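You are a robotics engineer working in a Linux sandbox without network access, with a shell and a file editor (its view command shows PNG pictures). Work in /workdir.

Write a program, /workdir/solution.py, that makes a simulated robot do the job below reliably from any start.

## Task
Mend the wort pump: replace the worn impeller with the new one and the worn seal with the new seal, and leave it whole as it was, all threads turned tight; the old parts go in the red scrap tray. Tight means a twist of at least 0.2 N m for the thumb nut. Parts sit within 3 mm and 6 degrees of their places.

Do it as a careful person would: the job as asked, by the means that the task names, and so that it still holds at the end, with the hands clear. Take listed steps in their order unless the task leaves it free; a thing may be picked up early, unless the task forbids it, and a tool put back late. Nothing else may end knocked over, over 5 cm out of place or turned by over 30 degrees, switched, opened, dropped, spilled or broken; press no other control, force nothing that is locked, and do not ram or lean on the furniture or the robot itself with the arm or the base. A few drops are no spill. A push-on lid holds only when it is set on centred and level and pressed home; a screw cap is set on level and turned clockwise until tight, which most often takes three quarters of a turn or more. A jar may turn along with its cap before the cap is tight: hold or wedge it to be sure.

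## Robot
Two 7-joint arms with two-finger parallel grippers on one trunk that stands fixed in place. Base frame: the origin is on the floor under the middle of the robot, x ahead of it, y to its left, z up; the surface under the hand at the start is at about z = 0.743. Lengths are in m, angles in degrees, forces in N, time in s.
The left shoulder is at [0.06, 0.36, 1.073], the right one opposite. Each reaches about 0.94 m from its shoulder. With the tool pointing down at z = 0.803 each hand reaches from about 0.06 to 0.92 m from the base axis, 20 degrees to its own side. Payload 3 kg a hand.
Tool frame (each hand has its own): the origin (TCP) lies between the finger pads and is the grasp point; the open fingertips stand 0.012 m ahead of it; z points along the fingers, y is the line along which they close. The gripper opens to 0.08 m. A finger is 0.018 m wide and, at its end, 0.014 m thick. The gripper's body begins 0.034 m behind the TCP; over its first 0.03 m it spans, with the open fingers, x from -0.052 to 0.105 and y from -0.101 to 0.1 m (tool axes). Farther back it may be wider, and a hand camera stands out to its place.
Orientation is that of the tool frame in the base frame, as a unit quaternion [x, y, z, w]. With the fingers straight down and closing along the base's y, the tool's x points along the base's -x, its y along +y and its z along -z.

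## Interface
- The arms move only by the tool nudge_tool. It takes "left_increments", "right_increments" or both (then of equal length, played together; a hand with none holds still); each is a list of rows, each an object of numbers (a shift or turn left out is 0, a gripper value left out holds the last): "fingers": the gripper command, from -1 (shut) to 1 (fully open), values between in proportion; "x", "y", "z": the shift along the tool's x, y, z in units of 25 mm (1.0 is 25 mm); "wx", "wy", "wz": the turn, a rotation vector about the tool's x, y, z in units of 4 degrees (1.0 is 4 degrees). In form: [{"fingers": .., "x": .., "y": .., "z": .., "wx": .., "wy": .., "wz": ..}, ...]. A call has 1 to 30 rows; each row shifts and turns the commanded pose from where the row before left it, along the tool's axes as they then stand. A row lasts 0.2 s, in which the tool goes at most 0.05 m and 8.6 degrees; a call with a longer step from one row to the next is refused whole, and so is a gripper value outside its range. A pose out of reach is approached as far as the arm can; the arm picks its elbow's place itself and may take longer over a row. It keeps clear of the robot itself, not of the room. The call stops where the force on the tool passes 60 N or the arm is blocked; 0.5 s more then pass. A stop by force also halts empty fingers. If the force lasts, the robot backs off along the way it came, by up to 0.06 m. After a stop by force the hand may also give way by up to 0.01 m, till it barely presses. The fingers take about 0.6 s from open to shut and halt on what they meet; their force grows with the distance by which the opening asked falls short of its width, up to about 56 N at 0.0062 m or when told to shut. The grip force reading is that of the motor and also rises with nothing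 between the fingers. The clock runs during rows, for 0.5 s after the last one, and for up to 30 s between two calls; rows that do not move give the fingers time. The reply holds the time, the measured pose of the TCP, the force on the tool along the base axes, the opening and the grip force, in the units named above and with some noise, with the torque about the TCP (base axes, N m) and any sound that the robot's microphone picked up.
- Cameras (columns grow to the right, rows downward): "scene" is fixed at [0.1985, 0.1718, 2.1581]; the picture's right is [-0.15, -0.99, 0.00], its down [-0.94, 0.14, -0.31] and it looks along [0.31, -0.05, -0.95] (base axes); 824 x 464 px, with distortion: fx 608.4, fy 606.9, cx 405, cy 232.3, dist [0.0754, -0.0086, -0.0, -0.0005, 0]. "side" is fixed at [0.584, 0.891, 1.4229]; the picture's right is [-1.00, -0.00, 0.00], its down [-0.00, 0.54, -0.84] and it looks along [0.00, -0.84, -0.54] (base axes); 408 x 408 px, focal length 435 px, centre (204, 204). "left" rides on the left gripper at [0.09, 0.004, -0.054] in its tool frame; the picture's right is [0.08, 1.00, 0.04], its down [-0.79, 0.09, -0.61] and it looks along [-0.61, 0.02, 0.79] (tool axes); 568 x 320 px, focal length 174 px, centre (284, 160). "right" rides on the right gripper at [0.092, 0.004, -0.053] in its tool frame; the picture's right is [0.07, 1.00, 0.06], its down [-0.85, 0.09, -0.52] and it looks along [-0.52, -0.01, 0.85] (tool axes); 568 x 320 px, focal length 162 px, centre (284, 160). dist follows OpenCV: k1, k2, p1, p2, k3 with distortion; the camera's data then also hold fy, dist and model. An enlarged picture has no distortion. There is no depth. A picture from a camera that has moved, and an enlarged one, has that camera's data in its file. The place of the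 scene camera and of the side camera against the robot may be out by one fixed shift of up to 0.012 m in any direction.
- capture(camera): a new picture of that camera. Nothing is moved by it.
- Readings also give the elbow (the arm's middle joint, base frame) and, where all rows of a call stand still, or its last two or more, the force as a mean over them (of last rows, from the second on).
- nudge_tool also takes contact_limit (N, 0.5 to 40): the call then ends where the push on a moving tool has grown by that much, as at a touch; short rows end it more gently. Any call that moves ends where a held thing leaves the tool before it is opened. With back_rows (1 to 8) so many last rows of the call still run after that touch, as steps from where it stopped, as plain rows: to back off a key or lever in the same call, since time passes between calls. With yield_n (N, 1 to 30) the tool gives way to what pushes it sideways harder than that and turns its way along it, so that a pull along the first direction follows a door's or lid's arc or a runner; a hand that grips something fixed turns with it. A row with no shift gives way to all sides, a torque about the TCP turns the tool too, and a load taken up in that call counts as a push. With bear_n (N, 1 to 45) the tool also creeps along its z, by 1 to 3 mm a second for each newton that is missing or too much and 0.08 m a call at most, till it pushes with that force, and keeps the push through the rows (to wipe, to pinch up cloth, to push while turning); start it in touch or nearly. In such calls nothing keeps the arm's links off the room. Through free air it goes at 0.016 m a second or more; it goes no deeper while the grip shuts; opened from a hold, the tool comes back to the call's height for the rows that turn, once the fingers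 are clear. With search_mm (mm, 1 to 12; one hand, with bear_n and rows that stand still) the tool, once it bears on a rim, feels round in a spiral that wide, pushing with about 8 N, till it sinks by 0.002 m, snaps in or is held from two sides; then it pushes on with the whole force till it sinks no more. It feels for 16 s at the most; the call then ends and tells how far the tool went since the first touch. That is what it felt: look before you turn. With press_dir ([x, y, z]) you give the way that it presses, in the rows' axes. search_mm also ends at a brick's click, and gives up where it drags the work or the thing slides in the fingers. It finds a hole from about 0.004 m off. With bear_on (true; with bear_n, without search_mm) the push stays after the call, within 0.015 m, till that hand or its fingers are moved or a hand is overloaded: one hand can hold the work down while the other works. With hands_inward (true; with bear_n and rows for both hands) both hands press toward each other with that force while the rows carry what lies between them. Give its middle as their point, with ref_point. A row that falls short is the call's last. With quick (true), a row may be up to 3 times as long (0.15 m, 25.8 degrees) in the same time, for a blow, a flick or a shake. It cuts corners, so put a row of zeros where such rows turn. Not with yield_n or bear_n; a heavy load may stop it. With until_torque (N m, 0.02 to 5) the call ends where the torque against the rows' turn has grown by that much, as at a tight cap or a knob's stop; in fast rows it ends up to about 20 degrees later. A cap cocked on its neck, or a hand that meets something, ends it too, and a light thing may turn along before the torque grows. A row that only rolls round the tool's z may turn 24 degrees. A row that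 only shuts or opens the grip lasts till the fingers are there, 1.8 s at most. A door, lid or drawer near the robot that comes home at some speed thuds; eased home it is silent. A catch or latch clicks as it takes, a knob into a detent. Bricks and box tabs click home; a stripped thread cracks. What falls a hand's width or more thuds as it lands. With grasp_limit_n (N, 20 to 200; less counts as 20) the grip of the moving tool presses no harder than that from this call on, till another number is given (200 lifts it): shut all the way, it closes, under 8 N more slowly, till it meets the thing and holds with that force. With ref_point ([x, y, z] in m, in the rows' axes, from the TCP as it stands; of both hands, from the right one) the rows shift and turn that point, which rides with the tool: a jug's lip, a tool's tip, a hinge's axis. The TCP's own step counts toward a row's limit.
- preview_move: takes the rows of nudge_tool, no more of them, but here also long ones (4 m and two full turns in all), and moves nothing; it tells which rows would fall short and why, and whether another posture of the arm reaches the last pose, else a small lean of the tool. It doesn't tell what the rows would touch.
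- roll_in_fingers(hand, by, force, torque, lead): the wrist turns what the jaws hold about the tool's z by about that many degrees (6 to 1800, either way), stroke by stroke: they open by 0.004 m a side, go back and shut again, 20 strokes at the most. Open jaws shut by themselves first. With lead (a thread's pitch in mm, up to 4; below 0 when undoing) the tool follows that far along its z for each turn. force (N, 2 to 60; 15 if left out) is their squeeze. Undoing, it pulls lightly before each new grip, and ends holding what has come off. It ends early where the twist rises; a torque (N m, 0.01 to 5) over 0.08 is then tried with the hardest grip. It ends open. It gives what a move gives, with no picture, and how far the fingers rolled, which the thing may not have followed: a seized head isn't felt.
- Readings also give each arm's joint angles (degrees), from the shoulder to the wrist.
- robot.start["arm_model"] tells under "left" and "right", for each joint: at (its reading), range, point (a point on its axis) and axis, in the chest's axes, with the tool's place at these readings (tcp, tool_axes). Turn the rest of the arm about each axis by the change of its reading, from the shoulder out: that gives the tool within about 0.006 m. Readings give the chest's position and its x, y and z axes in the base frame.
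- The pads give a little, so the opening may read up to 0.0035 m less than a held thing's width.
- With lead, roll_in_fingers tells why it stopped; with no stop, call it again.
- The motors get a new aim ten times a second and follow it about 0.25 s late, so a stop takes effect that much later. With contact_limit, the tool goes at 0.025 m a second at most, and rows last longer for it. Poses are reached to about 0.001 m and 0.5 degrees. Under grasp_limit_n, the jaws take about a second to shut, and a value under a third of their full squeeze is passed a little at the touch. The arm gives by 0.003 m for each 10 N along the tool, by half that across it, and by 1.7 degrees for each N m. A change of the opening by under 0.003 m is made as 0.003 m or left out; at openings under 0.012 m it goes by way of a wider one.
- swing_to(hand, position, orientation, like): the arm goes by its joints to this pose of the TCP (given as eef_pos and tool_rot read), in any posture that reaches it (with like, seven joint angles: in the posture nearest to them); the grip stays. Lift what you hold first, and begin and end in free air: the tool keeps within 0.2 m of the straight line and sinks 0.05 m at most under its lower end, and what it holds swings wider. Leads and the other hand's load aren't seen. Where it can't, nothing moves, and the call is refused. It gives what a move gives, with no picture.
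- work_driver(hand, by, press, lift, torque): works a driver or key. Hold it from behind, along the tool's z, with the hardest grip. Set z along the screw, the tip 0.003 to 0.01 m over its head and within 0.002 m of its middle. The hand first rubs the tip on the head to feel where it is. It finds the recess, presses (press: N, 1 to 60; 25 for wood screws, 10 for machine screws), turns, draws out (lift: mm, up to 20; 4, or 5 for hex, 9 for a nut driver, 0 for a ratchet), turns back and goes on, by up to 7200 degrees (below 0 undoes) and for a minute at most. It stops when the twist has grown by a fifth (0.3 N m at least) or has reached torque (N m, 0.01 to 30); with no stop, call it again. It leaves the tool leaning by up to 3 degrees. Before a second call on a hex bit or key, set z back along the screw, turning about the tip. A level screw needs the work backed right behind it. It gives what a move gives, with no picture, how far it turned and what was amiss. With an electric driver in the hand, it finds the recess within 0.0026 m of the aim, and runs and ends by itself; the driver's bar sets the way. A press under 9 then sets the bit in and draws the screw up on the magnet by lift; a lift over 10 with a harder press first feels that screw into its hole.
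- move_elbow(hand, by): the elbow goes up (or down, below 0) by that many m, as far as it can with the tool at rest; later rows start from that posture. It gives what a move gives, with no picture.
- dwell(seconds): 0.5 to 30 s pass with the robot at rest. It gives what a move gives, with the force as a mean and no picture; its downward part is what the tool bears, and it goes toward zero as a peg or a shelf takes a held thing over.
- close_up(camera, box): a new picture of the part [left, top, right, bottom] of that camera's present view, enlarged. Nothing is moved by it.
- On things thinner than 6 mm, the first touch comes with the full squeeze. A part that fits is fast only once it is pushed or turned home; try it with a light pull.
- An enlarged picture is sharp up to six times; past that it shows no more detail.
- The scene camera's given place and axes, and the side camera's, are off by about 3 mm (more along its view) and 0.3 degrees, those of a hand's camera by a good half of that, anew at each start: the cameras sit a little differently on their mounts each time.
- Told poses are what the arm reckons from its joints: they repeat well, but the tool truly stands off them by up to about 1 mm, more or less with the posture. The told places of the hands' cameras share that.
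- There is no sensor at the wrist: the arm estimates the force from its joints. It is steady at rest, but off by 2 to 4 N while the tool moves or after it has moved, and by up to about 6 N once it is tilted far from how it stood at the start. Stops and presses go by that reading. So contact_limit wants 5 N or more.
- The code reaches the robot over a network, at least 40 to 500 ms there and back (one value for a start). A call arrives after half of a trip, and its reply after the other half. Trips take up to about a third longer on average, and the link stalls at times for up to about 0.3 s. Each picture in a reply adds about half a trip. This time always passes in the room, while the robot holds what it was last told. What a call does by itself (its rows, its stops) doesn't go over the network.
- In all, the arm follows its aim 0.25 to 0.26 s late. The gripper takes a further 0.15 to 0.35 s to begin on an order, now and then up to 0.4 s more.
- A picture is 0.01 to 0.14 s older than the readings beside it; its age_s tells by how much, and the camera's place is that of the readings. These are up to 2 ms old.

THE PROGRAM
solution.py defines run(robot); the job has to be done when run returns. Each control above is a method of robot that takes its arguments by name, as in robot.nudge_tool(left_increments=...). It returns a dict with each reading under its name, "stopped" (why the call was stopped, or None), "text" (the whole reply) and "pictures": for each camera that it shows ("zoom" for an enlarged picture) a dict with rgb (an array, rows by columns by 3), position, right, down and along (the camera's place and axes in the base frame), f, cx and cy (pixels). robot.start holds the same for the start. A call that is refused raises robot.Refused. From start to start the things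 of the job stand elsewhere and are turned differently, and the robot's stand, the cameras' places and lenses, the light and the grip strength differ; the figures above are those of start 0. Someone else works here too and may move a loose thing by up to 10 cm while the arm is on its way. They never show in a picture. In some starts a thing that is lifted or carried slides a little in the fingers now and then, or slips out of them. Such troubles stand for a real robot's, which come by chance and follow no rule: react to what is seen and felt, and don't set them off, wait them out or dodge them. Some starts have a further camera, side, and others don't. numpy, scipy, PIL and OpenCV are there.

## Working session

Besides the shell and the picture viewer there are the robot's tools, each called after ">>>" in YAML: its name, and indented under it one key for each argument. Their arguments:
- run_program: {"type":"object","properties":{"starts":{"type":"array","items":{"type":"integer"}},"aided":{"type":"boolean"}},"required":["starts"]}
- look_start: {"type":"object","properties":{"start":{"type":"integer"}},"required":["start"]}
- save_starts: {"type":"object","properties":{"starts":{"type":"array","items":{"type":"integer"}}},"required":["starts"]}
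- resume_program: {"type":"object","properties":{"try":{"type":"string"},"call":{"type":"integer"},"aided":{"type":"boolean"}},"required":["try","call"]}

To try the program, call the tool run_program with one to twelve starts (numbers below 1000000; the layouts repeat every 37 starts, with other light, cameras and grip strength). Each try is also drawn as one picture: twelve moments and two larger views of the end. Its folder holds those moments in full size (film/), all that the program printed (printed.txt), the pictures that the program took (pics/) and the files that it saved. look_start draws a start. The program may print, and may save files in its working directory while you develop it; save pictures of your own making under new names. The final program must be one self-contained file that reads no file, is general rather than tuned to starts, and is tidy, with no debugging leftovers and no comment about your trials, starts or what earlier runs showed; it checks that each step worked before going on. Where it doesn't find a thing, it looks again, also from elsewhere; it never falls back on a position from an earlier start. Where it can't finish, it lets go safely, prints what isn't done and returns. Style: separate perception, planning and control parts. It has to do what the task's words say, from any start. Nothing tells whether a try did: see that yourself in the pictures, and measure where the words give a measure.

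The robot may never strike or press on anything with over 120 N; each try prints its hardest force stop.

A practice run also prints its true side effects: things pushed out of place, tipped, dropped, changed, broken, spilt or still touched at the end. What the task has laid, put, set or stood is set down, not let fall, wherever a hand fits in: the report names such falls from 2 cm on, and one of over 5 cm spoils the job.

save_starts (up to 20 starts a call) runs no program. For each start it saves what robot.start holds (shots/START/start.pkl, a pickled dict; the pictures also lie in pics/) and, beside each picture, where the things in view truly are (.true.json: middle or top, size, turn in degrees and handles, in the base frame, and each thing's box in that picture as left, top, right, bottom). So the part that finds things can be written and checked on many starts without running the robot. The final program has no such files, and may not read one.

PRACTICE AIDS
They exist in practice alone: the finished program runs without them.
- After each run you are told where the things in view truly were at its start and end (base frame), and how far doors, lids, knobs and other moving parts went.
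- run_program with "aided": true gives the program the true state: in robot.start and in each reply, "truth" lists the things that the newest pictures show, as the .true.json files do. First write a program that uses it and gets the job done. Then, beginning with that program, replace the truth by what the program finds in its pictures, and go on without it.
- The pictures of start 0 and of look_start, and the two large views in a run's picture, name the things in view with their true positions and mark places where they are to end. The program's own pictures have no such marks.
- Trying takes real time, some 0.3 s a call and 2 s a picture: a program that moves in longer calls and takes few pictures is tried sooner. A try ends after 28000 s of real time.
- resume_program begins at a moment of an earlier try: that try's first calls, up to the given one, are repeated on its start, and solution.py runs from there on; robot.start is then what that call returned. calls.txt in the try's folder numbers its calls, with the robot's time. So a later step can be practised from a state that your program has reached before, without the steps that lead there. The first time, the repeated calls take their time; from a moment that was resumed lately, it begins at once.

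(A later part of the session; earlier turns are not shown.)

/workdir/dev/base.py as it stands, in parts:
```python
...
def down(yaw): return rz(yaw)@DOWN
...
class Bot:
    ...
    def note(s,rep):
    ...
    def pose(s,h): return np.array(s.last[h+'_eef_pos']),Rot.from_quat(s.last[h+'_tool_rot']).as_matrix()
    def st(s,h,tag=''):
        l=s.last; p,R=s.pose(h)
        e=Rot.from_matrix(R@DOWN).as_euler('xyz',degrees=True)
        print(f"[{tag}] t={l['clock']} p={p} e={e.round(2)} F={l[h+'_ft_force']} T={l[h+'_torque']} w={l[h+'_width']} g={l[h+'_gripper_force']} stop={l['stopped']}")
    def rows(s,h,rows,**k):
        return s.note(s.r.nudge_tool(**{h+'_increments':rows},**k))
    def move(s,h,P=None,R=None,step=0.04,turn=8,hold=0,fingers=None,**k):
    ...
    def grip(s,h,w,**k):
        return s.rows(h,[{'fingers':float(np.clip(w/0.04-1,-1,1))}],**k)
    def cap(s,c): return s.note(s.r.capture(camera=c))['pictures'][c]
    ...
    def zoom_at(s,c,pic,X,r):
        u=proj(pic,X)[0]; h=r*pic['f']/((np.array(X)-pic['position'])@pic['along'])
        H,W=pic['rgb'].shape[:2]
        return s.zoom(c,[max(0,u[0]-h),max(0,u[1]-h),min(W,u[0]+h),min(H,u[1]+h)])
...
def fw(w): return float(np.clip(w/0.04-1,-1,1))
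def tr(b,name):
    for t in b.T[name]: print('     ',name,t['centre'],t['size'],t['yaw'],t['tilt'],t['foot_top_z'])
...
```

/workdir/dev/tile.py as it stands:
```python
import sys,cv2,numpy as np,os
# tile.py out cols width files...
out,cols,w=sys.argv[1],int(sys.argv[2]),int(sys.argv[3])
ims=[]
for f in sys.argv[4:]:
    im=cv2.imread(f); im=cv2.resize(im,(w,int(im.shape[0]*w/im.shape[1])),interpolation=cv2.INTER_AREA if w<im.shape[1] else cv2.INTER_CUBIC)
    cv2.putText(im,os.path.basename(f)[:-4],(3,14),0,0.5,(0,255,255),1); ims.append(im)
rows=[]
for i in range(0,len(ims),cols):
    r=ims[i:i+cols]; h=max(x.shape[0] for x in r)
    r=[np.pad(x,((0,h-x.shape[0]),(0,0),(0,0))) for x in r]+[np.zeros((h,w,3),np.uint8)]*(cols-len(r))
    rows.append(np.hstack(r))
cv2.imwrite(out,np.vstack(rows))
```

>>> resume_program:
  try: "006_start0"
  call: 180
  aided: true

```text
start 0: the program ran to its end; ended at 448 s after 78 calls; force stops 1, the hardest at 60 N; side effects: none; picture: runs/007_start0/film.png
truly, at the start (base frame, m): new impeller middle [0.571, 0.304, 0.766], turned 157.0 degrees; new seal middle [0.792, 0.355, 0.761], turned -165.0 degrees; pump cover middle [0.68, 0.163, 0.924], turned -89.0 degrees; thumb nut middle [0.729, 0.147, 0.92], turned 138.0 degrees; thumb nut middle [0.679, 0.223, 0.92], turned -109.0 degrees; thumb nut middle [0.632, 0.145, 0.92], turned 109.0 degrees; worn seal middle [0.68, 0.169, 0.887], turned -89.0 degrees; scrap tray top [0.69, -0.105, 0.748], turned -106.0 degrees
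truly, at the end (base frame, m): new impeller middle [0.571, 0.304, 0.766], turned 157.0 degrees; new seal middle [0.792, 0.355, 0.761], turned -165.0 degrees; pump cover middle [0.588, 0.56, 0.778], turned 1.0 degrees; thumb nut middle [0.469, 0.1, 0.765], turned 46.0 degrees; thumb nut middle [0.47, 0.18, 0.765], turned 164.0 degrees; thumb nut middle [0.47, 0.26, 0.765], turned -73.0 degrees; worn impeller middle [0.726, -0.099, 0.77], turned -104.0 degrees; worn seal middle [0.725, -0.099, 0.779], turned -99.0 degrees; scrap tray top [0.69, -0.105, 0.748], turned -106.0 degrees; seal rest middle [0.791, 0.354, 0.751], turned -69.0 degrees; leaflet middle [1.006, -0.051, 0.882], turned -99.0 degrees; red scrap tray middle [0.69, -0.105, 0.76], turned -106.0 degrees
5, 0.926]
[grip] t=387.4 p=[ 0.6807 -0.0902  0.7645] e=[   0.02   -0.16 -106.26] F=[-0.8, 1.4, 0.9] T=[-0.09, -0.05, 0.09] w=0.0395 g=0.1 stop=None
      worn seal [0.683, 0.159, 0.9] [0.063, 0.063, 0.005] -86.0 39 [0.875, 0.926]
[at imp] t=398.9 p=[0.6807 0.1686 0.9064] e=[  0.08   0.24 -90.16] F=[-0.4, 2.1, 4.1] T=[-0.1, -0.01, 0.07] w=0.0597 g=0.1 stop=None
[grip] t=400.2 p=[0.6799 0.1689 0.904 ] e=[ -0.08   0.24 -90.16] F=[-7.1, 1.2, 0.8] T=[0.1, -1.48, 0.2] w=0.0528 g=29.0 stop=None
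[pull] t=402.2 p=[0.6799 0.1689 0.904 ] e=[ -0.24   0.4  -90.33] F=[-0.8, -0.1, -4.3] T=[0.14, 1.54, 0.06] w=0.0528 g=29.1 stop=None
[pull] t=403.8 p=[0.6799 0.1689 0.9042] e=[ -0.41   0.4  -90.33] F=[-7.0, 0.5, -16.4] T=[0.1, -1.45, 0.2] w=0.0528 g=29.0 stop=None
[pull] t=405.4 p=[0.68   0.1689 0.9045] e=[ -0.49   0.48 -90.33] F=[1.0, -1.9, -20.5] T=[0.15, 1.19, 0.08] w=0.0528 g=28.6 stop=None
[pull] t=406.9 p=[0.6802 0.169  0.9047] e=[ -0.49   0.48 -90.33] F=[-2.7, -1.0, -27.8] T=[0.05, -1.08, 0.19] w=0.0528 g=29.0 stop=None
[pull] t=408.5 p=[0.6802 0.169  0.905 ] e=[ -0.41   0.4  -90.33] F=[-3.6, -1.0, -35.8] T=[0.02, -1.0, 0.12] w=0.0528 g=29.0 stop=None
[pull] t=410.3 p=[0.6811 0.1684 0.9156] e=[  0.08   0.08 -90.32] F=[-10.6, 1.3, 6.9] T=[-0.1, 0.4, 0.03] w=0.0486 g=5.4 stop=stopped in row 5 (left hand): the force on the tool passed its limit at 60 N (the readings are from after the stop); the commanded pose is now the measured one
[up] t=414.8 p=[0.679  0.1708 0.9612] e=[ -0.24   0.08 -89.92] F=[-0.6, 0.3, -0.5] T=[0.07, -0.01, 0.02] w=0.0467 g=27.3 stop=None
      worn impeller [0.68, 0.17, 0.93] [0.048, 0.048, 0.045] -88.0 3 [0.906, 0.955]
[] t=421.7 p=[0.5811 0.5589 1.0599] e=[115.     0.07  -0.32] F=[-3.8, 3.6, -4.9] T=[0.62, 0.24, -0.34] w=0.0467 g=26.8 stop=None
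STOP stopped in row 10 (left hand): the force on the tool changed by as much as was asked; the commanded pose now lies on the row's line, as far along as the tool got
[] t=439.4 p=[ 0.7256 -0.0941  0.8027] e=[   0.53   -0.25 -105.85] F=[-1.3, -0.1, 1.2] T=[0.18, -0.01, 0.06] w=0.0467 g=26.7 stop=stopped in row 10 (left hand): the force on the tool changed by as much as was asked; the commanded pose now lies on the row's line, as far along as the tool got
      pump cover [0.588, 0.56, 0.778] [0.14, 0.118, 0.07] 1.0 0 [0.743, 0.813]
      worn seal [0.725, -0.099, 0.779] [0.063, 0.063, 0.005] -99.0 48 [0.746, 0.812]
      worn impeller [0.726, -0.099, 0.77] [0.048, 0.048, 0.045] -104.0 0 [0.748, 0.793]
```

```bash
cd /workdir; r=runs/007_start0; head -16 $r/printed.txt | cut -c1-170; ls $r/pics/*zoom.png | wc -l; python3 dev/tile.py view/a.png 4 480 $(ls $r/pics/*zoom.png | sed -n '1p;3p;4p;15p;16p;17,20p;2p') 
```

```text
STOP stopped in row 3 (left hand): the force on the tool changed by as much as was asked; the commanded pose now lies on the row's line, as far along as the tool got
[flange] t=363.0 p=[0.6794 0.169  0.8909] e=[  0.    0.  -89.6] F=[-0.5, 0.8, 1.7] T=[-0.09, -0.02, 0.11] w=0.0741 g=0.1 stop=stopped in row 3 (left hand): the force on t
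[at seal] t=364.0 p=[0.6799 0.1689 0.8931] e=[  0.     0.   -90.16] F=[-0.9, 0.6, 0.0] T=[-0.08, 0.04, 0.1] w=0.0741 g=0.0 stop=None
[grip] t=365.2 p=[0.6799 0.169  0.8931] e=[  0.     0.   -90.16] F=[-0.8, 0.7, 0.0] T=[-0.08, 0.06, 0.1] w=0.0638 g=0.0 stop=None
[grip] t=366.5 p=[0.6798 0.169  0.8931] e=[  0.     0.   -90.16] F=[-0.9, 0.8, -0.1] T=[-0.09, 0.04, 0.09] w=0.0627 g=9.0 stop=None
[grip] t=368.2 p=[0.6798 0.169  0.8931] e=[  0.     0.   -90.16] F=[-1.0, 0.6, 0.0] T=[-0.07, 0.03, 0.1] w=0.0619 g=30.2 stop=None
[pull] t=369.9 p=[0.6798 0.1689 0.895 ] e=[  0.     0.   -90.16] F=[0.0, -0.5, -0.2] T=[0.18, 0.19, 0.1] w=0.0619 g=30.6 stop=None
[pull] t=371.3 p=[0.6798 0.169  0.8975] e=[  0.     0.   -90.16] F=[-1.1, -0.2, -0.7] T=[0.11, -0.02, 0.1] w=0.0619 g=30.6 stop=None
[pull] t=372.7 p=[0.6797 0.1689 0.8993] e=[  0.     0.   -90.16] F=[-0.2, 0.2, -0.8] T=[0.1, 0.12, 0.03] w=0.0619 g=31.0 stop=None
[pull] t=374.0 p=[0.68   0.1688 0.9018] e=[  0.     0.   -90.16] F=[0.7, 1.1, 0.7] T=[0.05, 0.22, 0.06] w=0.0619 g=30.3 stop=None
      worn seal [0.68, 0.17, 0.895] [0.063, 0.063, 0.005] -89.0 0 [0.892, 0.897]
STOP stopped in row 6 (left hand): the held thing left the tool; the commanded pose is now the measured one
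[up] t=375.7 p=[0.6799 0.169  0.9232] e=[  0.     0.   -90.16] F=[-0.5, 1.6, -0.3] T=[-0.15, 0.08, 0.23] w=0.0566 g=0.1 stop=stopped in row 6 (left hand): the held thing 
      worn seal [0.68, 0.17, 0.911] [0.063, 0.063, 0.005] -89.0 4 [0.906, 0.915]
[] t=379.5 p=[ 0.6802 -0.0911  0.7904] e=[   0.02   -0.16 -105.69] F=[0.6, 1.8, -0.4] T=[-0.17, 0.08, 0.23] w=0.0566 g=0.0 stop=None
[] t=382.7 p=[ 0.6807 -0.0901  0.7644] e=[   0.02   -0.16 -106.26] F=[-0.8, 1.4, 0.8] T=[-0.09, -0.04, 0.09] w=0.0566 g=0.1 stop=None
21
```

View /workdir/view/a.png

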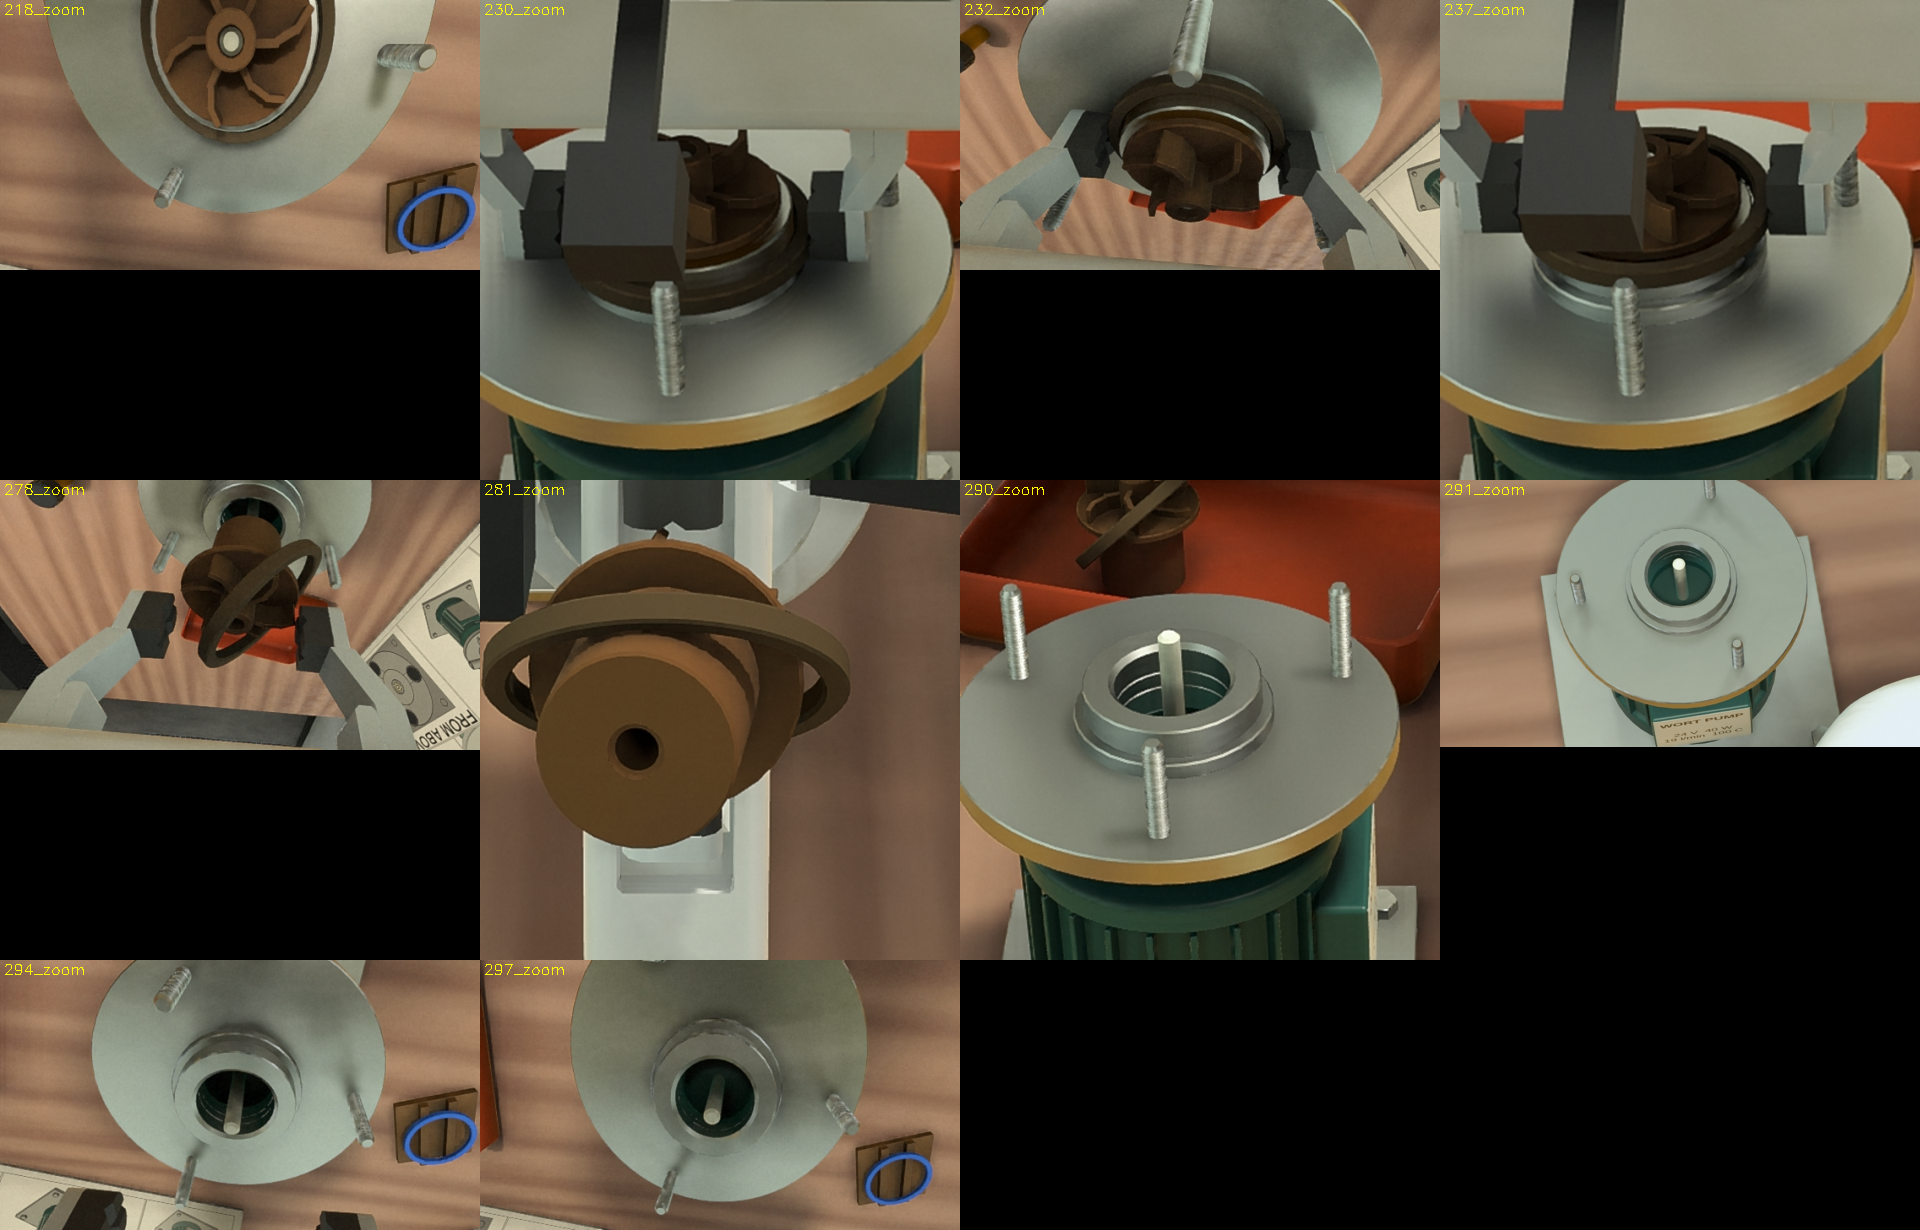

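```bash
cd /workdir; cat > dev/e6.py <<'E'
def run(robot):
    b=Bot(robot); t0=time.time()
    H='left'
    side=b.cap('side'); scene=b.cap('scene')
    b.move('right',[0.4,-0.45,1.15],None)
    c=np.array([0.680,0.1692,0.0])
    def hz(r=0.05,dz=0.01):
        p=b.cap(H); b.zoom_at(H,p,b.pose(H)[0]-[0,0,dz],r)
    R=down(-90)
    b.move(H,c+[0,0,0.95],R,fingers=fw(0.074))
    b.move(H,c+[0,0,0.8915],R,step=0.002,contact_limit=8); b.st(H,'at seal')
    b.rows(H,[{'fingers':-1}],grasp_limit_n=40); b.st(H,'grip')
    b.move(H,c+[0,0,0.95],R,step=0.004); b.st(H,'up'); b.zoom_at('side',side,c+[0,0,0.91],0.06); hz(); tr(b,'worn seal')
    if b.last['left_gripper_force']<5: 
        b.note(robot.dwell(seconds=1)); hz(); tr(b,'worn seal'); b.st(H)
        return
    b.move(H,[0.68,-0.09,0.95],down(-90)); b.move(H,[0.68,-0.09,0.79],down(-106)); b.st(H)
    b.move(H,[0.66,-0.09,0.755],down(-106),step=0.002,contact_limit=8); b.st(H)
    hz(); tr(b,'worn seal')
    b.grip(H,0.075); b.move(H,[0.68,-0.09,0.96],down(-90))
E
cat dev/base.py dev/e6.py > solution.py
```

```text
(no output)
```

>>> resume_program:
  try: "006_start0"
  call: 180
  aided: true

```text
start 0: the program ran to its end; ended at 368 s after 13 calls; force stops 0; side effects: the hand isn't clear of pump seal old; picture: runs/008_start0/film.png
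truly, at the start (base frame, m): new impeller middle [0.571, 0.304, 0.766], turned 157.0 degrees; new seal middle [0.792, 0.355, 0.761], turned -165.0 degrees; pump cover middle [0.68, 0.163, 0.924], turned -89.0 degrees; thumb nut middle [0.729, 0.147, 0.92], turned 138.0 degrees; thumb nut middle [0.679, 0.223, 0.92], turned -109.0 degrees; thumb nut middle [0.632, 0.145, 0.92], turned 109.0 degrees; worn seal middle [0.68, 0.169, 0.887], turned -89.0 degrees; scrap tray top [0.69, -0.105, 0.748], turned -106.0 degrees
truly, at the end (base frame, m): new impeller middle [0.571, 0.304, 0.766], turned 157.0 degrees; new seal middle [0.792, 0.355, 0.761], turned -165.0 degrees; pump cover middle [0.588, 0.56, 0.778], turned 1.0 degrees; thumb nut middle [0.469, 0.1, 0.765], turned 46.0 degrees; thumb nut middle [0.47, 0.18, 0.765], turned 164.0 degrees; thumb nut middle [0.47, 0.26, 0.765], turned -73.0 degrees; worn impeller middle [0.68, 0.169, 0.885], turned -89.0 degrees; worn seal middle [0.68, 0.169, 0.91], turned -89.0 degrees; scrap tray top [0.69, -0.105, 0.748], turned -106.0 degrees; seal rest middle [0.791, 0.354, 0.751], turned -69.0 degrees; red scrap tray middle [0.69, -0.105, 0.76], turned -106.0 degrees; leaflet middle [1.006, -0.051, 0.882], turned -99.0 degrees
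[at seal] t=361.7 p=[0.6798 0.1691 0.8911] e=[ -0.08   0.24 -90.16] F=[-0.4, 1.4, 1.7] T=[-0.11, 0.06, 0.07] w=0.0741 g=0.0 stop=None
[grip] t=363.3 p=[0.6798 0.1692 0.8912] e=[ -0.08   0.24 -90.16] F=[-0.4, 1.3, 1.7] T=[-0.11, 0.05, 0.08] w=0.0619 g=37.2 stop=None
STOP stopped in row 11 (left hand): the held thing left the tool; the commanded pose is now the measured one
[up] t=366.0 p=[0.68   0.1697 0.9326] e=[ -0.     0.16 -90.16] F=[1.8, 0.3, 0.0] T=[-0.06, 0.15, 0.19] w=0.0232 g=0.0 stop=stopped in row 11 (left hand): the held thing left the tool; the commanded pose is now the measured one
      worn seal [0.68, 0.169, 0.91] [0.063, 0.063, 0.005] -89.0 1 [0.907, 0.913]
      worn seal [0.68, 0.169, 0.91] [0.063, 0.063, 0.005] -89.0 1 [0.907, 0.913]
[] t=367.9 p=[0.6799 0.1696 0.9329] e=[ -0.     0.16 -90.16] F=[0.3, 0.6, -0.4] T=[-0.08, 0.07, 0.14] w=0.0 g=31.2 stop=None
```

```bash
cd /workdir; r=runs/008_start0; ls $r/pics/*zoom.png | tr '\n' ' ';  python3 dev/tile.py view/a.png 3 600 $(ls $r/pics/*zoom.png | sed -n '2,4p') $(ls runs/007_start0/pics/*zoom.png | sed -n '5,6p;11p')
```

```text
runs/008_start0/pics/219_zoom.png runs/008_start0/pics/227_zoom.png runs/008_start0/pics/229_zoom.png runs/008_start0/pics/232_zoom.png 
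```

View /workdir/view/a.png

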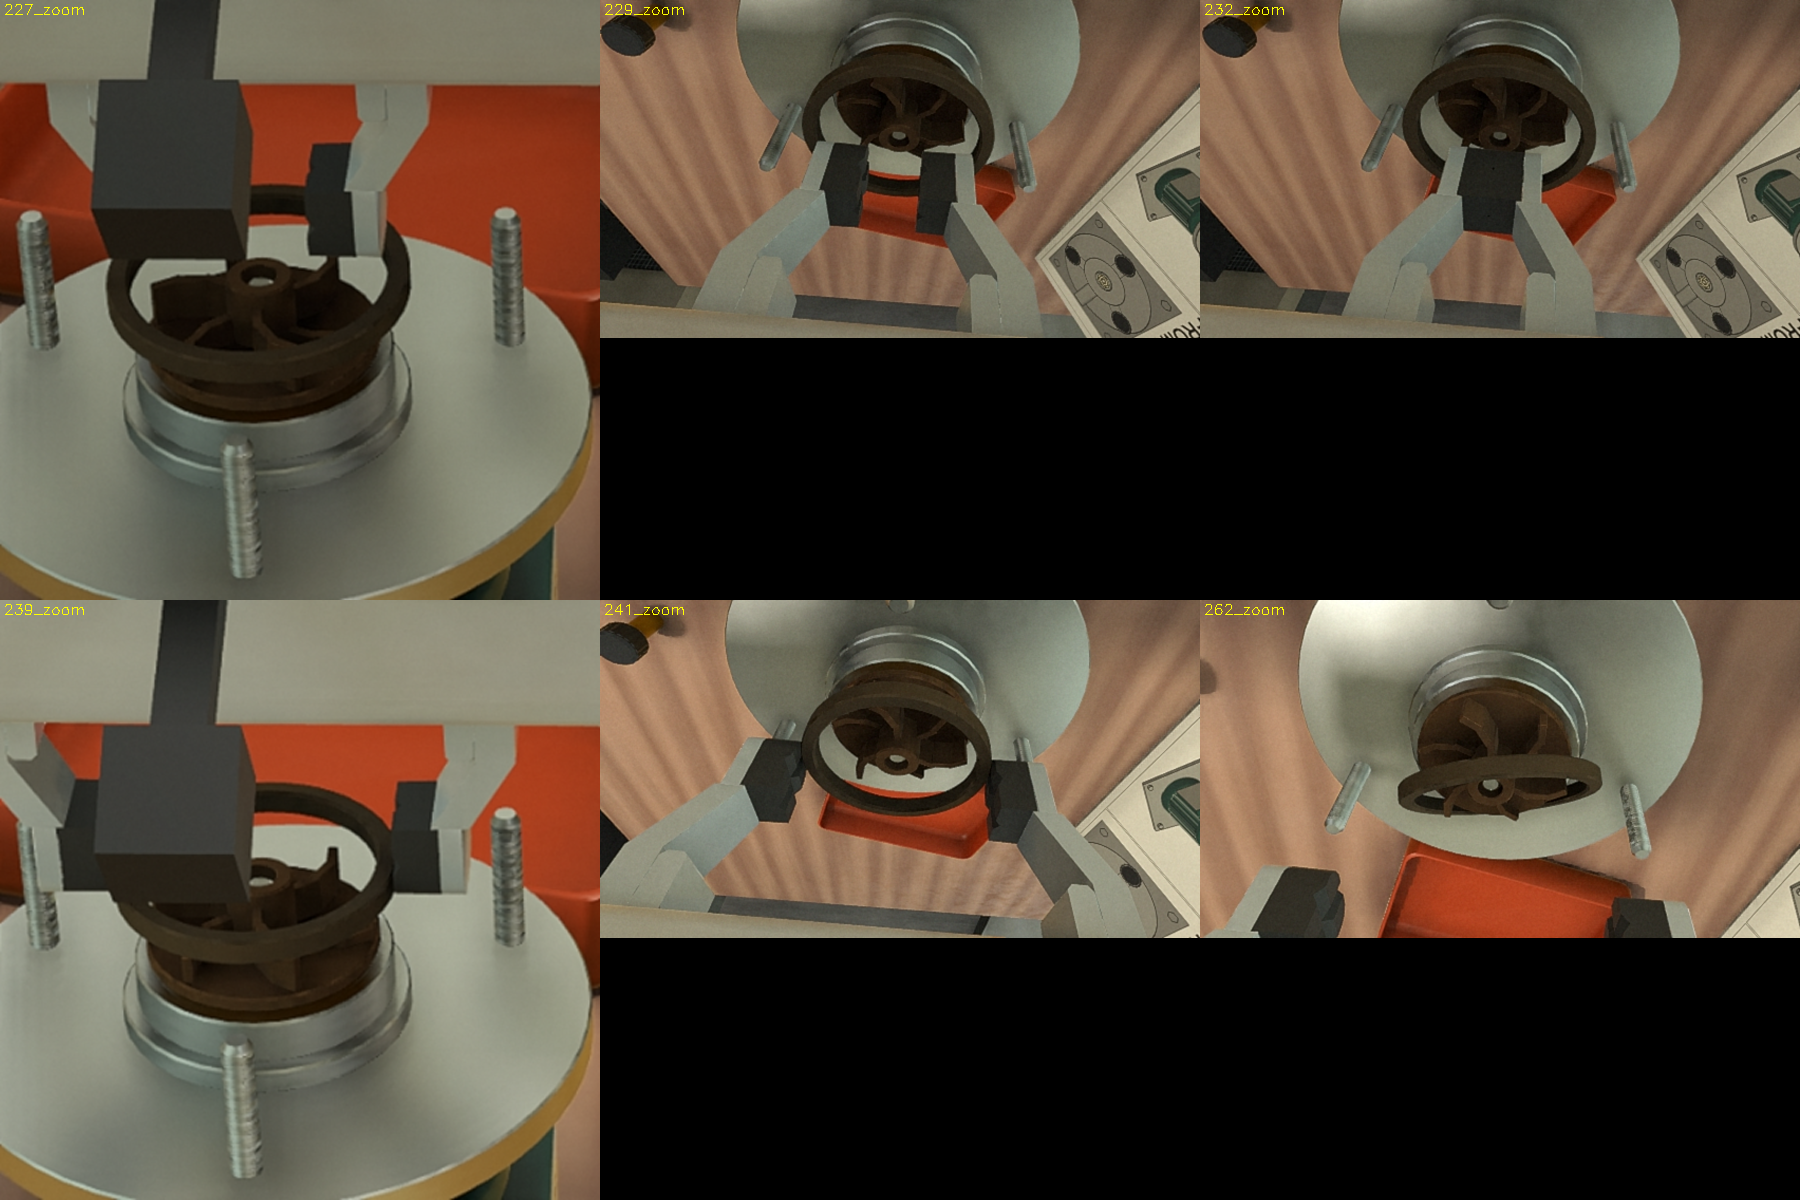

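```bash
cd /workdir; tail -1 runs/008_start0/calls.txt; cat > dev/e7.py <<'E'
def run(robot):
    b=Bot(robot); t0=time.time()
    H='left'
    side=b.cap('side')
    c=np.array([0.680,0.1692,0.0])
    def hz(r=0.05,dz=0.01):
        p=b.cap(H); b.zoom_at(H,p,b.pose(H)[0]-[0,0,dz],r)
    R=down(-90)
    b.note(robot.dwell(seconds=5)); b.cap(H); tr(b,'worn seal')
    b.grip(H,0.05)
    for i in range(8):
        b.rows(H,[{'z':0.06}]*2+[{'x':0}]*2,contact_limit=15); b.st(H,'push'); tr(b,'worn seal')
        if b.last['stopped']: break
    b.zoom_at('side',side,c+[0,0,0.90],0.06); 
    b.move(H,c+[0,0,0.94],R,fingers=fw(0.074)); tr(b,'worn seal')
    z=b.T['worn seal'][0]['centre'][2]
    b.move(H,c+[0,0,z+0.005],R,step=0.002,contact_limit=8); b.st(H,'at seal')
    b.rows(H,[{'fingers':-1}],grasp_limit_n=40); b.st(H,'grip')
    for i in range(14):
        b.rows(H,[{'z':-0.06}]*2+[{'x':0}]*2); b.st(H,'pull'); tr(b,'worn seal')
        if b.last['stopped']: break
    hz()
E
cat dev/base.py dev/e7.py > solution.py
```

```text
193 368.1 s close_up
```

>>> resume_program:
  try: "008_start0"
  call: 193
  aided: true

```text
start 0: the program ran to its end; ended at 417 s after 31 calls; force stops 0; side effects: the hand isn't clear of pump seal old; picture: runs/009_start0/film.png
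truly, at the start (base frame, m): new impeller middle [0.571, 0.304, 0.766], turned 157.0 degrees; new seal middle [0.792, 0.355, 0.761], turned -165.0 degrees; pump cover middle [0.68, 0.163, 0.924], turned -89.0 degrees; thumb nut middle [0.729, 0.147, 0.92], turned 138.0 degrees; thumb nut middle [0.679, 0.223, 0.92], turned -109.0 degrees; thumb nut middle [0.632, 0.145, 0.92], turned 109.0 degrees; worn seal middle [0.68, 0.169, 0.887], turned -89.0 degrees; scrap tray top [0.69, -0.105, 0.748], turned -106.0 degrees
truly, at the end (base frame, m): new impeller middle [0.571, 0.304, 0.766], turned 157.0 degrees; new seal middle [0.792, 0.355, 0.761], turned -165.0 degrees; pump cover middle [0.588, 0.56, 0.778], turned 1.0 degrees; thumb nut middle [0.469, 0.1, 0.765], turned 46.0 degrees; thumb nut middle [0.47, 0.18, 0.765], turned 164.0 degrees; thumb nut middle [0.47, 0.26, 0.765], turned -73.0 degrees; worn impeller middle [0.68, 0.169, 0.885], turned -89.0 degrees; worn seal middle [0.679, 0.167, 0.905], turned -93.0 degrees; scrap tray top [0.69, -0.105, 0.748], turned -106.0 degrees; seal rest middle [0.791, 0.354, 0.751], turned -69.0 degrees; red scrap tray middle [0.69, -0.105, 0.76], turned -106.0 degrees; leaflet middle [1.006, -0.051, 0.882], turned -99.0 degrees
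96] [0.063, 0.063, 0.005] -89.0 2 [0.892, 0.9]
[pull] t=398.9 p=[0.6802 0.1692 0.9046] e=[ -0.08  -0.24 -89.68] F=[-0.2, 2.0, -1.3] T=[-0.18, 0.11, 0.16] w=0.0619 g=34.0 stop=None
      worn seal [0.681, 0.169, 0.9] [0.063, 0.063, 0.005] -89.0 2 [0.896, 0.903]
[pull] t=400.2 p=[0.6802 0.1693 0.9081] e=[ -0.08  -0.24 -89.84] F=[-1.3, 1.5, -0.7] T=[-0.09, -0.06, 0.15] w=0.0619 g=33.8 stop=None
      worn seal [0.68, 0.169, 0.903] [0.063, 0.063, 0.005] -89.0 2 [0.899, 0.907]
[pull] t=401.6 p=[0.6802 0.1691 0.9102] e=[ -0.08  -0.24 -89.68] F=[-0.5, 1.2, 0.4] T=[-0.03, -0.03, 0.13] w=0.0619 g=33.3 stop=None
      worn seal [0.68, 0.169, 0.905] [0.063, 0.063, 0.005] -89.0 2 [0.902, 0.909]
[pull] t=403.0 p=[0.6801 0.1694 0.9138] e=[ -0.08  -0.24 -89.68] F=[-0.8, 0.7, -0.4] T=[0.12, -0.04, 0.13] w=0.0619 g=33.5 stop=None
      worn seal [0.68, 0.169, 0.909] [0.063, 0.063, 0.005] -89.0 2 [0.905, 0.913]
[pull] t=404.9 p=[0.6801 0.1694 0.917 ] e=[ -0.08  -0.24 -89.68] F=[-0.8, 1.9, -1.3] T=[-0.12, -0.13, 0.18] w=0.0619 g=38.9 stop=None
      worn seal [0.68, 0.165, 0.919] [0.063, 0.063, 0.005] -87.0 31 [0.899, 0.939]
[pull] t=406.9 p=[0.68   0.1692 0.9197] e=[ -0.    -0.16 -89.84] F=[-1.1, 1.0, 0.3] T=[0.18, -0.07, 0.16] w=0.0616 g=35.2 stop=None
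      worn seal [0.68, 0.165, 0.919] [0.063, 0.063, 0.005] -87.0 32 [0.899, 0.939]
[pull] t=409.1 p=[0.6801 0.1692 0.9229] e=[ -0.    -0.16 -89.84] F=[-1.2, 0.7, 0.5] T=[0.15, -0.09, 0.13] w=0.0619 g=37.3 stop=None
      worn seal [0.68, 0.165, 0.92] [0.063, 0.063, 0.005] -87.0 32 [0.9, 0.939]
[pull] t=411.0 p=[0.6799 0.1691 0.9259] e=[ -0.    -0.16 -89.84] F=[-0.2, 0.3, 0.0] T=[-0.09, -0.03, 0.05] w=0.0616 g=36.0 stop=None
      worn seal [0.68, 0.165, 0.92] [0.063, 0.063, 0.005] -87.0 32 [0.9, 0.94]
[pull] t=413.1 p=[0.68   0.1692 0.9288] e=[ -0.    -0.16 -89.84] F=[-0.2, 1.7, 1.1] T=[-0.14, -0.1, 0.22] w=0.0616 g=38.1 stop=None
      worn seal [0.68, 0.165, 0.92] [0.063, 0.063, 0.005] -87.0 32 [0.9, 0.94]
[pull] t=415.0 p=[0.6798 0.1688 0.9319] e=[ -0.    -0.16 -89.84] F=[1.5, 0.8, 0.3] T=[0.06, 0.14, 0.26] w=0.0604 g=34.8 stop=None
      worn seal [0.68, 0.162, 0.917] [0.063, 0.063, 0.005] -79.0 32 [0.894, 0.939]
[pull] t=416.3 p=[0.6798 0.169  0.9351] e=[  0.08  -0.24 -89.84] F=[0.4, -0.6, -1.2] T=[0.15, 0.05, 0.17] w=0.0509 g=0.0 stop=stopped in row 4 (left hand): the held thing left the tool; the commanded pose is now the measured one
      worn seal [0.679, 0.167, 0.905] [0.063, 0.063, 0.005] -93.0 14 [0.892, 0.918]
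```

```bash
cd /workdir; r=$(ls -d runs/* | tail -1); cat $r/printed.txt | sed 's/e=\[[^]]*\]//; s/\[0.063, 0.063, 0.005\]//' | cut -c1-150
```

```text
      worn seal [0.68, 0.169, 0.91]  -89.0 1 [0.907, 0.913]
[push] t=376.7 p=[0.6799 0.1696 0.9298]  F=[0.3, 0.3, 2.0] T=[-0.16, 0.13, 0.25] w=0.0498 g=0.0 stop=None
      worn seal [0.68, 0.169, 0.91]  -89.0 1 [0.907, 0.913]
[push] t=378.1 p=[0.6797 0.1694 0.9264]  F=[-0.5, 2.4, 2.0] T=[-0.17, 0.12, 0.25] w=0.0498 g=0.1 stop=None
      worn seal [0.68, 0.169, 0.91]  -89.0 1 [0.907, 0.913]
[push] t=379.5 p=[0.68   0.1696 0.9237]  F=[-1.1, 1.9, 1.6] T=[-0.11, -0.03, 0.34] w=0.0498 g=0.0 stop=None
      worn seal [0.68, 0.169, 0.891]  -89.0 2 [0.887, 0.895]
[push] t=380.9 p=[0.68   0.1695 0.9205]  F=[0.1, 1.8, 1.2] T=[-0.03, 0.0, 0.28] w=0.0498 g=0.2 stop=None
      worn seal [0.68, 0.169, 0.891]  -89.0 2 [0.887, 0.895]
[push] t=382.2 p=[0.6801 0.1701 0.9178]  F=[-0.6, 0.9, 1.1] T=[-0.03, 0.03, 0.17] w=0.0498 g=0.0 stop=None
      worn seal [0.68, 0.169, 0.891]  -89.0 2 [0.887, 0.895]
[push] t=383.6 p=[0.68   0.1698 0.9144]  F=[0.4, 0.0, 1.8] T=[0.03, 0.28, 0.11] w=0.0498 g=0.1 stop=None
      worn seal [0.68, 0.169, 0.891]  -89.0 2 [0.887, 0.895]
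[push] t=385.0 p=[0.6802 0.17   0.9116]  F=[-0.1, 1.6, 0.8] T=[-0.19, 0.13, 0.1] w=0.0498 g=0.1 stop=None
      worn seal [0.68, 0.169, 0.891]  -89.0 2 [0.887, 0.895]
[push] t=386.4 p=[0.6801 0.1697 0.9088]  F=[0.6, 0.6, 1.7] T=[-0.11, 0.2, 0.04] w=0.0498 g=0.0 stop=None
      worn seal [0.68, 0.169, 0.891]  -89.0 2 [0.887, 0.895]
      worn seal [0.68, 0.169, 0.891]  -89.0 2 [0.887, 0.895]
[at seal] t=392.8 p=[0.6802 0.1694 0.8959]  F=[0.7, 1.9, 2.6] T=[-0.08, 0.08, 0.06] w=0.0737 g=0.0 stop=None
[grip] t=394.7 p=[0.6801 0.1694 0.8959]  F=[0.5, 1.7, 2.5] T=[-0.08, 0.06, 0.06] w=0.0619 g=33.4 stop=None
[pull] t=396.1 p=[0.68   0.1695 0.8989]  F=[-0.8, 1.2, -0.2] T=[0.0, -0.05, 0.12] w=0.0619 g=33.6 stop=None
      worn seal [0.68, 0.169, 0.894]  -89.0 2 [0.89, 0.898]
[pull] t=397.5 p=[0.6799 0.1693 0.9008]  F=[-0.1, 0.7, -3.6] T=[0.01, 0.01, 0.18] w=0.0619 g=33.4 stop=None
      worn seal [0.68, 0.169, 0.896]  -89.0 2 [0.892, 0.9]
[pull] t=398.9 p=[0.6802 0.1692 0.9046]  F=[-0.2, 2.0, -1.3] T=[-0.18, 0.11, 0.16] w=0.0619 g=34.0 stop=None
      worn seal [0.681, 0.169, 0.9]  -89.0 2 [0.896, 0.903]
[pull] t=400.2 p=[0.6802 0.1693 0.9081]  F=[-1.3, 1.5, -0.7] T=[-0.09, -0.06, 0.15] w=0.0619 g=33.8 stop=None
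      worn seal [0.68, 0.169, 0.903]  -89.0 2 [0.899, 0.907]
[pull] t=401.6 p=[0.6802 0.1691 0.9102]  F=[-0.5, 1.2, 0.4] T=[-0.03, -0.03, 0.13] w=0.0619 g=33.3 stop=None
      worn seal [0.68, 0.169, 0.905]  -89.0 2 [0.902, 0.909]
[pull] t=403.0 p=[0.6801 0.1694 0.9138]  F=[-0.8, 0.7, -0.4] T=[0.12, -0.04, 0.13] w=0.0619 g=33.5 stop=None
      worn seal [0.68, 0.169, 0.909]  -89.0 2 [0.905, 0.913]
[pull] t=404.9 p=[0.6801 0.1694 0.917 ]  F=[-0.8, 1.9, -1.3] T=[-0.12, -0.13, 0.18] w=0.0619 g=38.9 stop=None
      worn seal [0.68, 0.165, 0.919]  -87.0 31 [0.899, 0.939]
[pull] t=406.9 p=[0.68   0.1692 0.9197]  F=[-1.1, 1.0, 0.3] T=[0.18, -0.07, 0.16] w=0.0616 g=35.2 stop=None
      worn seal [0.68, 0.165, 0.919]  -87.0 32 [0.899, 0.939]
[pull] t=409.1 p=[0.6801 0.1692 0.9229]  F=[-1.2, 0.7, 0.5] T=[0.15, -0.09, 0.13] w=0.0619 g=37.3 stop=None
      worn seal [0.68, 0.165, 0.92]  -87.0 32 [0.9, 0.939]
[pull] t=411.0 p=[0.6799 0.1691 0.9259]  F=[-0.2, 0.3, 0.0] T=[-0.09, -0.03, 0.05] w=0.0616 g=36.0 stop=None
      worn seal [0.68, 0.165, 0.92]  -87.0 32 [0.9, 0.94]
[pull] t=413.1 p=[0.68   0.1692 0.9288]  F=[-0.2, 1.7, 1.1] T=[-0.14, -0.1, 0.22] w=0.0616 g=38.1 stop=None
      worn seal [0.68, 0.165, 0.92]  -87.0 32 [0.9, 0.94]
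[pull] t=415.0 p=[0.6798 0.1688 0.9319]  F=[1.5, 0.8, 0.3] T=[0.06, 0.14, 0.26] w=0.0604 g=34.8 stop=None
      worn seal [0.68, 0.162, 0.917]  -79.0 32 [0.894, 0.939]
[pull] t=416.3 p=[0.6798 0.169  0.9351]  F=[0.4, -0.6, -1.2] T=[0.15, 0.05, 0.17] w=0.0509 g=0.0 stop=stopped in row 4 (left hand): the held thing lef
      worn seal [0.679, 0.167, 0.905]  -93.0 14 [0.892, 0.918]
```

```bash
cd /workdir; cat > dev/e8.py <<'E'
def run(robot):
    b=Bot(robot); t0=time.time()
    H='left'
    side=b.cap('side'); scene=b.cap('scene')
    b.move('right',[0.4,-0.45,1.15],None)
    c=np.array([0.680,0.1692,0.0])
    def hz(r=0.05,dz=0.01):
        p=b.cap(H); b.zoom_at(H,p,b.pose(H)[0]-[0,0,dz],r)
    R=down(-90)
    b.move(H,c+[0,0,0.95],R,fingers=fw(0.06))
    b.move(H,c+[0,0,0.9065],R,step=0.003,contact_limit=8); b.st(H,'at imp')
    b.rows(H,[{'fingers':-1}],grasp_limit_n=30); b.st(H,'grip'); hz()
    for i in range(4):
        b.rows(H,[{'z':-0.04}]*3+[{'x':0}]*2); b.st(H,'pull'); tr(b,'worn impeller')
    b.move(H,c+[0,0,0.97],R,step=0.004); b.st(H,'up'); hz(); tr(b,'worn impeller')
    b.move(H,[0.73,-0.09,0.97],down(-106)); b.move(H,[0.73,-0.1,0.82],down(-106))
    b.move(H,[0.73,-0.1,0.77],down(-106),step=0.002,contact_limit=8); b.st(H)
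    b.grip(H,0.06); b.move(H,[0.73,-0.1,0.96],down(-106))
    b.move(H,c+[0,0,0.95],R,fingers=fw(0.074))
    b.move(H,c+[0,0,0.8915],R,step=0.002,contact_limit=8); b.st(H,'at seal')
    b.rows(H,[{'fingers':-1}],grasp_limit_n=40); b.st(H,'grip')
    for i in range(12):
        b.rows(H,[{'z':-0.08}]*2+[{'x':0}]*2); b.st(H,'pull'); tr(b,'worn seal')
        if b.last['stopped']: break
    hz(); b.zoom_at('side',side,c+[0,0,0.91],0.06)
E
cat dev/base.py dev/e8.py > solution.py; cat > dev/pr.sh <<'E'
r=${1:-$(ls -d runs/* | tail -1)}; echo $r; cat $r/printed.txt | sed 's/e=\[[^]]*\]//; s/\[0.063, 0.063, 0.005\]//; s/\[0.048, 0.048, 0.045\]//' | cut -c1-150
E
```

```text
(no output)
```

>>> resume_program:
  try: "006_start0"
  call: 180
  aided: true

```text
start 0: the program ran to its end; ended at 406 s after 35 calls; force stops 0; side effects: the hand isn't clear of pump seal old; picture: runs/010_start0/film.png
truly, at the start (base frame, m): new impeller middle [0.571, 0.304, 0.766], turned 157.0 degrees; new seal middle [0.792, 0.355, 0.761], turned -165.0 degrees; pump cover middle [0.68, 0.163, 0.924], turned -89.0 degrees; thumb nut middle [0.729, 0.147, 0.92], turned 138.0 degrees; thumb nut middle [0.679, 0.223, 0.92], turned -109.0 degrees; thumb nut middle [0.632, 0.145, 0.92], turned 109.0 degrees; worn seal middle [0.68, 0.169, 0.887], turned -89.0 degrees; scrap tray top [0.69, -0.105, 0.748], turned -106.0 degrees
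truly, at the end (base frame, m): new impeller middle [0.571, 0.304, 0.766], turned 157.0 degrees; new seal middle [0.792, 0.355, 0.761], turned -165.0 degrees; pump cover middle [0.588, 0.56, 0.778], turned 1.0 degrees; thumb nut middle [0.469, 0.1, 0.765], turned 46.0 degrees; thumb nut middle [0.47, 0.18, 0.765], turned 164.0 degrees; thumb nut middle [0.47, 0.26, 0.765], turned -73.0 degrees; worn impeller middle [0.726, -0.096, 0.77], turned -105.0 degrees; worn seal middle [0.674, 0.167, 0.893], turned -82.0 degrees; scrap tray top [0.69, -0.105, 0.748], turned -106.0 degrees; seal rest middle [0.791, 0.354, 0.751], turned -69.0 degrees; red scrap tray middle [0.69, -0.105, 0.76], turned -106.0 degrees; leaflet middle [1.006, -0.051, 0.882], turned -99.0 degrees
ller [0.68, 0.169, 0.886] [0.048, 0.048, 0.045] -89.0 0 [0.863, 0.908]
[up] t=370.9 p=[0.6804 0.1685 0.9817] e=[ -0.32   0.   -90.  ] F=[-1.5, -0.2, -0.5] T=[0.13, -0.27, 0.14] w=0.0471 g=28.0 stop=None
      worn impeller [0.68, 0.169, 0.96] [0.048, 0.048, 0.045] -90.0 0 [0.937, 0.983]
[] t=380.7 p=[ 0.7253 -0.0955  0.8085] e=[   0.39    0.14 -105.85] F=[-0.2, 1.2, 0.1] T=[0.02, -0.08, 0.24] w=0.0471 g=28.0 stop=None
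[at seal] t=392.1 p=[0.6796 0.1693 0.891 ] e=[  0.08   0.41 -90.16] F=[-1.1, 0.8, 1.3] T=[0.1, -0.06, 0.12] w=0.0741 g=0.1 stop=None
[grip] t=393.5 p=[0.6795 0.1691 0.8911] e=[  0.08   0.41 -90.16] F=[-1.3, 0.0, 0.9] T=[0.15, -0.19, 0.13] w=0.0619 g=37.4 stop=None
[pull] t=394.9 p=[0.6793 0.1693 0.8947] e=[  0.08   0.41 -90.16] F=[-0.7, -0.3, -0.6] T=[0.14, -0.05, -0.01] w=0.0619 g=37.4 stop=None
      worn seal [0.68, 0.17, 0.89] [0.063, 0.063, 0.005] -89.0 0 [0.888, 0.893]
[pull] t=396.3 p=[0.6794 0.1692 0.8989] e=[  0.16   0.32 -90.16] F=[-0.9, 0.0, -1.5] T=[0.24, -0.1, 0.06] w=0.0619 g=37.3 stop=None
      worn seal [0.68, 0.17, 0.894] [0.063, 0.063, 0.005] -89.0 0 [0.892, 0.897]
[pull] t=397.7 p=[0.6791 0.169  0.903 ] e=[  0.08   0.41 -90.16] F=[-0.2, 2.2, -0.8] T=[-0.13, 0.01, -0.04] w=0.0619 g=37.4 stop=None
      worn seal [0.68, 0.17, 0.899] [0.063, 0.063, 0.005] -89.0 0 [0.896, 0.901]
[pull] t=399.1 p=[0.6791 0.1691 0.9071] e=[  0.16   0.32 -90.16] F=[-0.3, 1.0, -0.4] T=[0.01, 0.16, -0.06] w=0.0619 g=37.4 stop=None
      worn seal [0.68, 0.17, 0.903] [0.063, 0.063, 0.005] -89.0 0 [0.9, 0.905]
[pull] t=400.4 p=[0.6792 0.1693 0.9108] e=[  0.16   0.32 -90.16] F=[-1.3, 1.2, -0.6] T=[-0.05, 0.04, 0.01] w=0.0619 g=37.5 stop=None
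      worn seal [0.679, 0.17, 0.906] [0.063, 0.063, 0.005] -89.0 0 [0.904, 0.909]
[pull] t=402.3 p=[0.6791 0.1693 0.9146] e=[  0.08   0.41 -90.16] F=[-0.3, 0.9, -0.3] T=[-0.12, 0.04, 0.09] w=0.0608 g=35.5 stop=None
      worn seal [0.679, 0.17, 0.907] [0.063, 0.063, 0.005] -89.0 1 [0.904, 0.91]
[pull] t=404.4 p=[0.6791 0.1696 0.9193] e=[  0.08   0.41 -90.16] F=[1.0, 1.7, -0.5] T=[-0.15, 0.05, -0.05] w=0.0616 g=34.9 stop=None
      worn seal [0.679, 0.17, 0.908] [0.063, 0.063, 0.005] -89.0 1 [0.905, 0.911]
[pull] t=405.5 p=[0.679  0.1697 0.9233] e=[  0.08   0.41 -90.16] F=[-0.5, 1.0, -0.1] T=[-0.11, -0.01, 0.06] w=0.0494 g=0.0 stop=stopped in row 4 (left hand): the held thing left the tool; the commanded pose is now the measured one
      worn seal [0.674, 0.168, 0.893] [0.063, 0.063, 0.005] -83.0 17 [0.88, 0.906]
```

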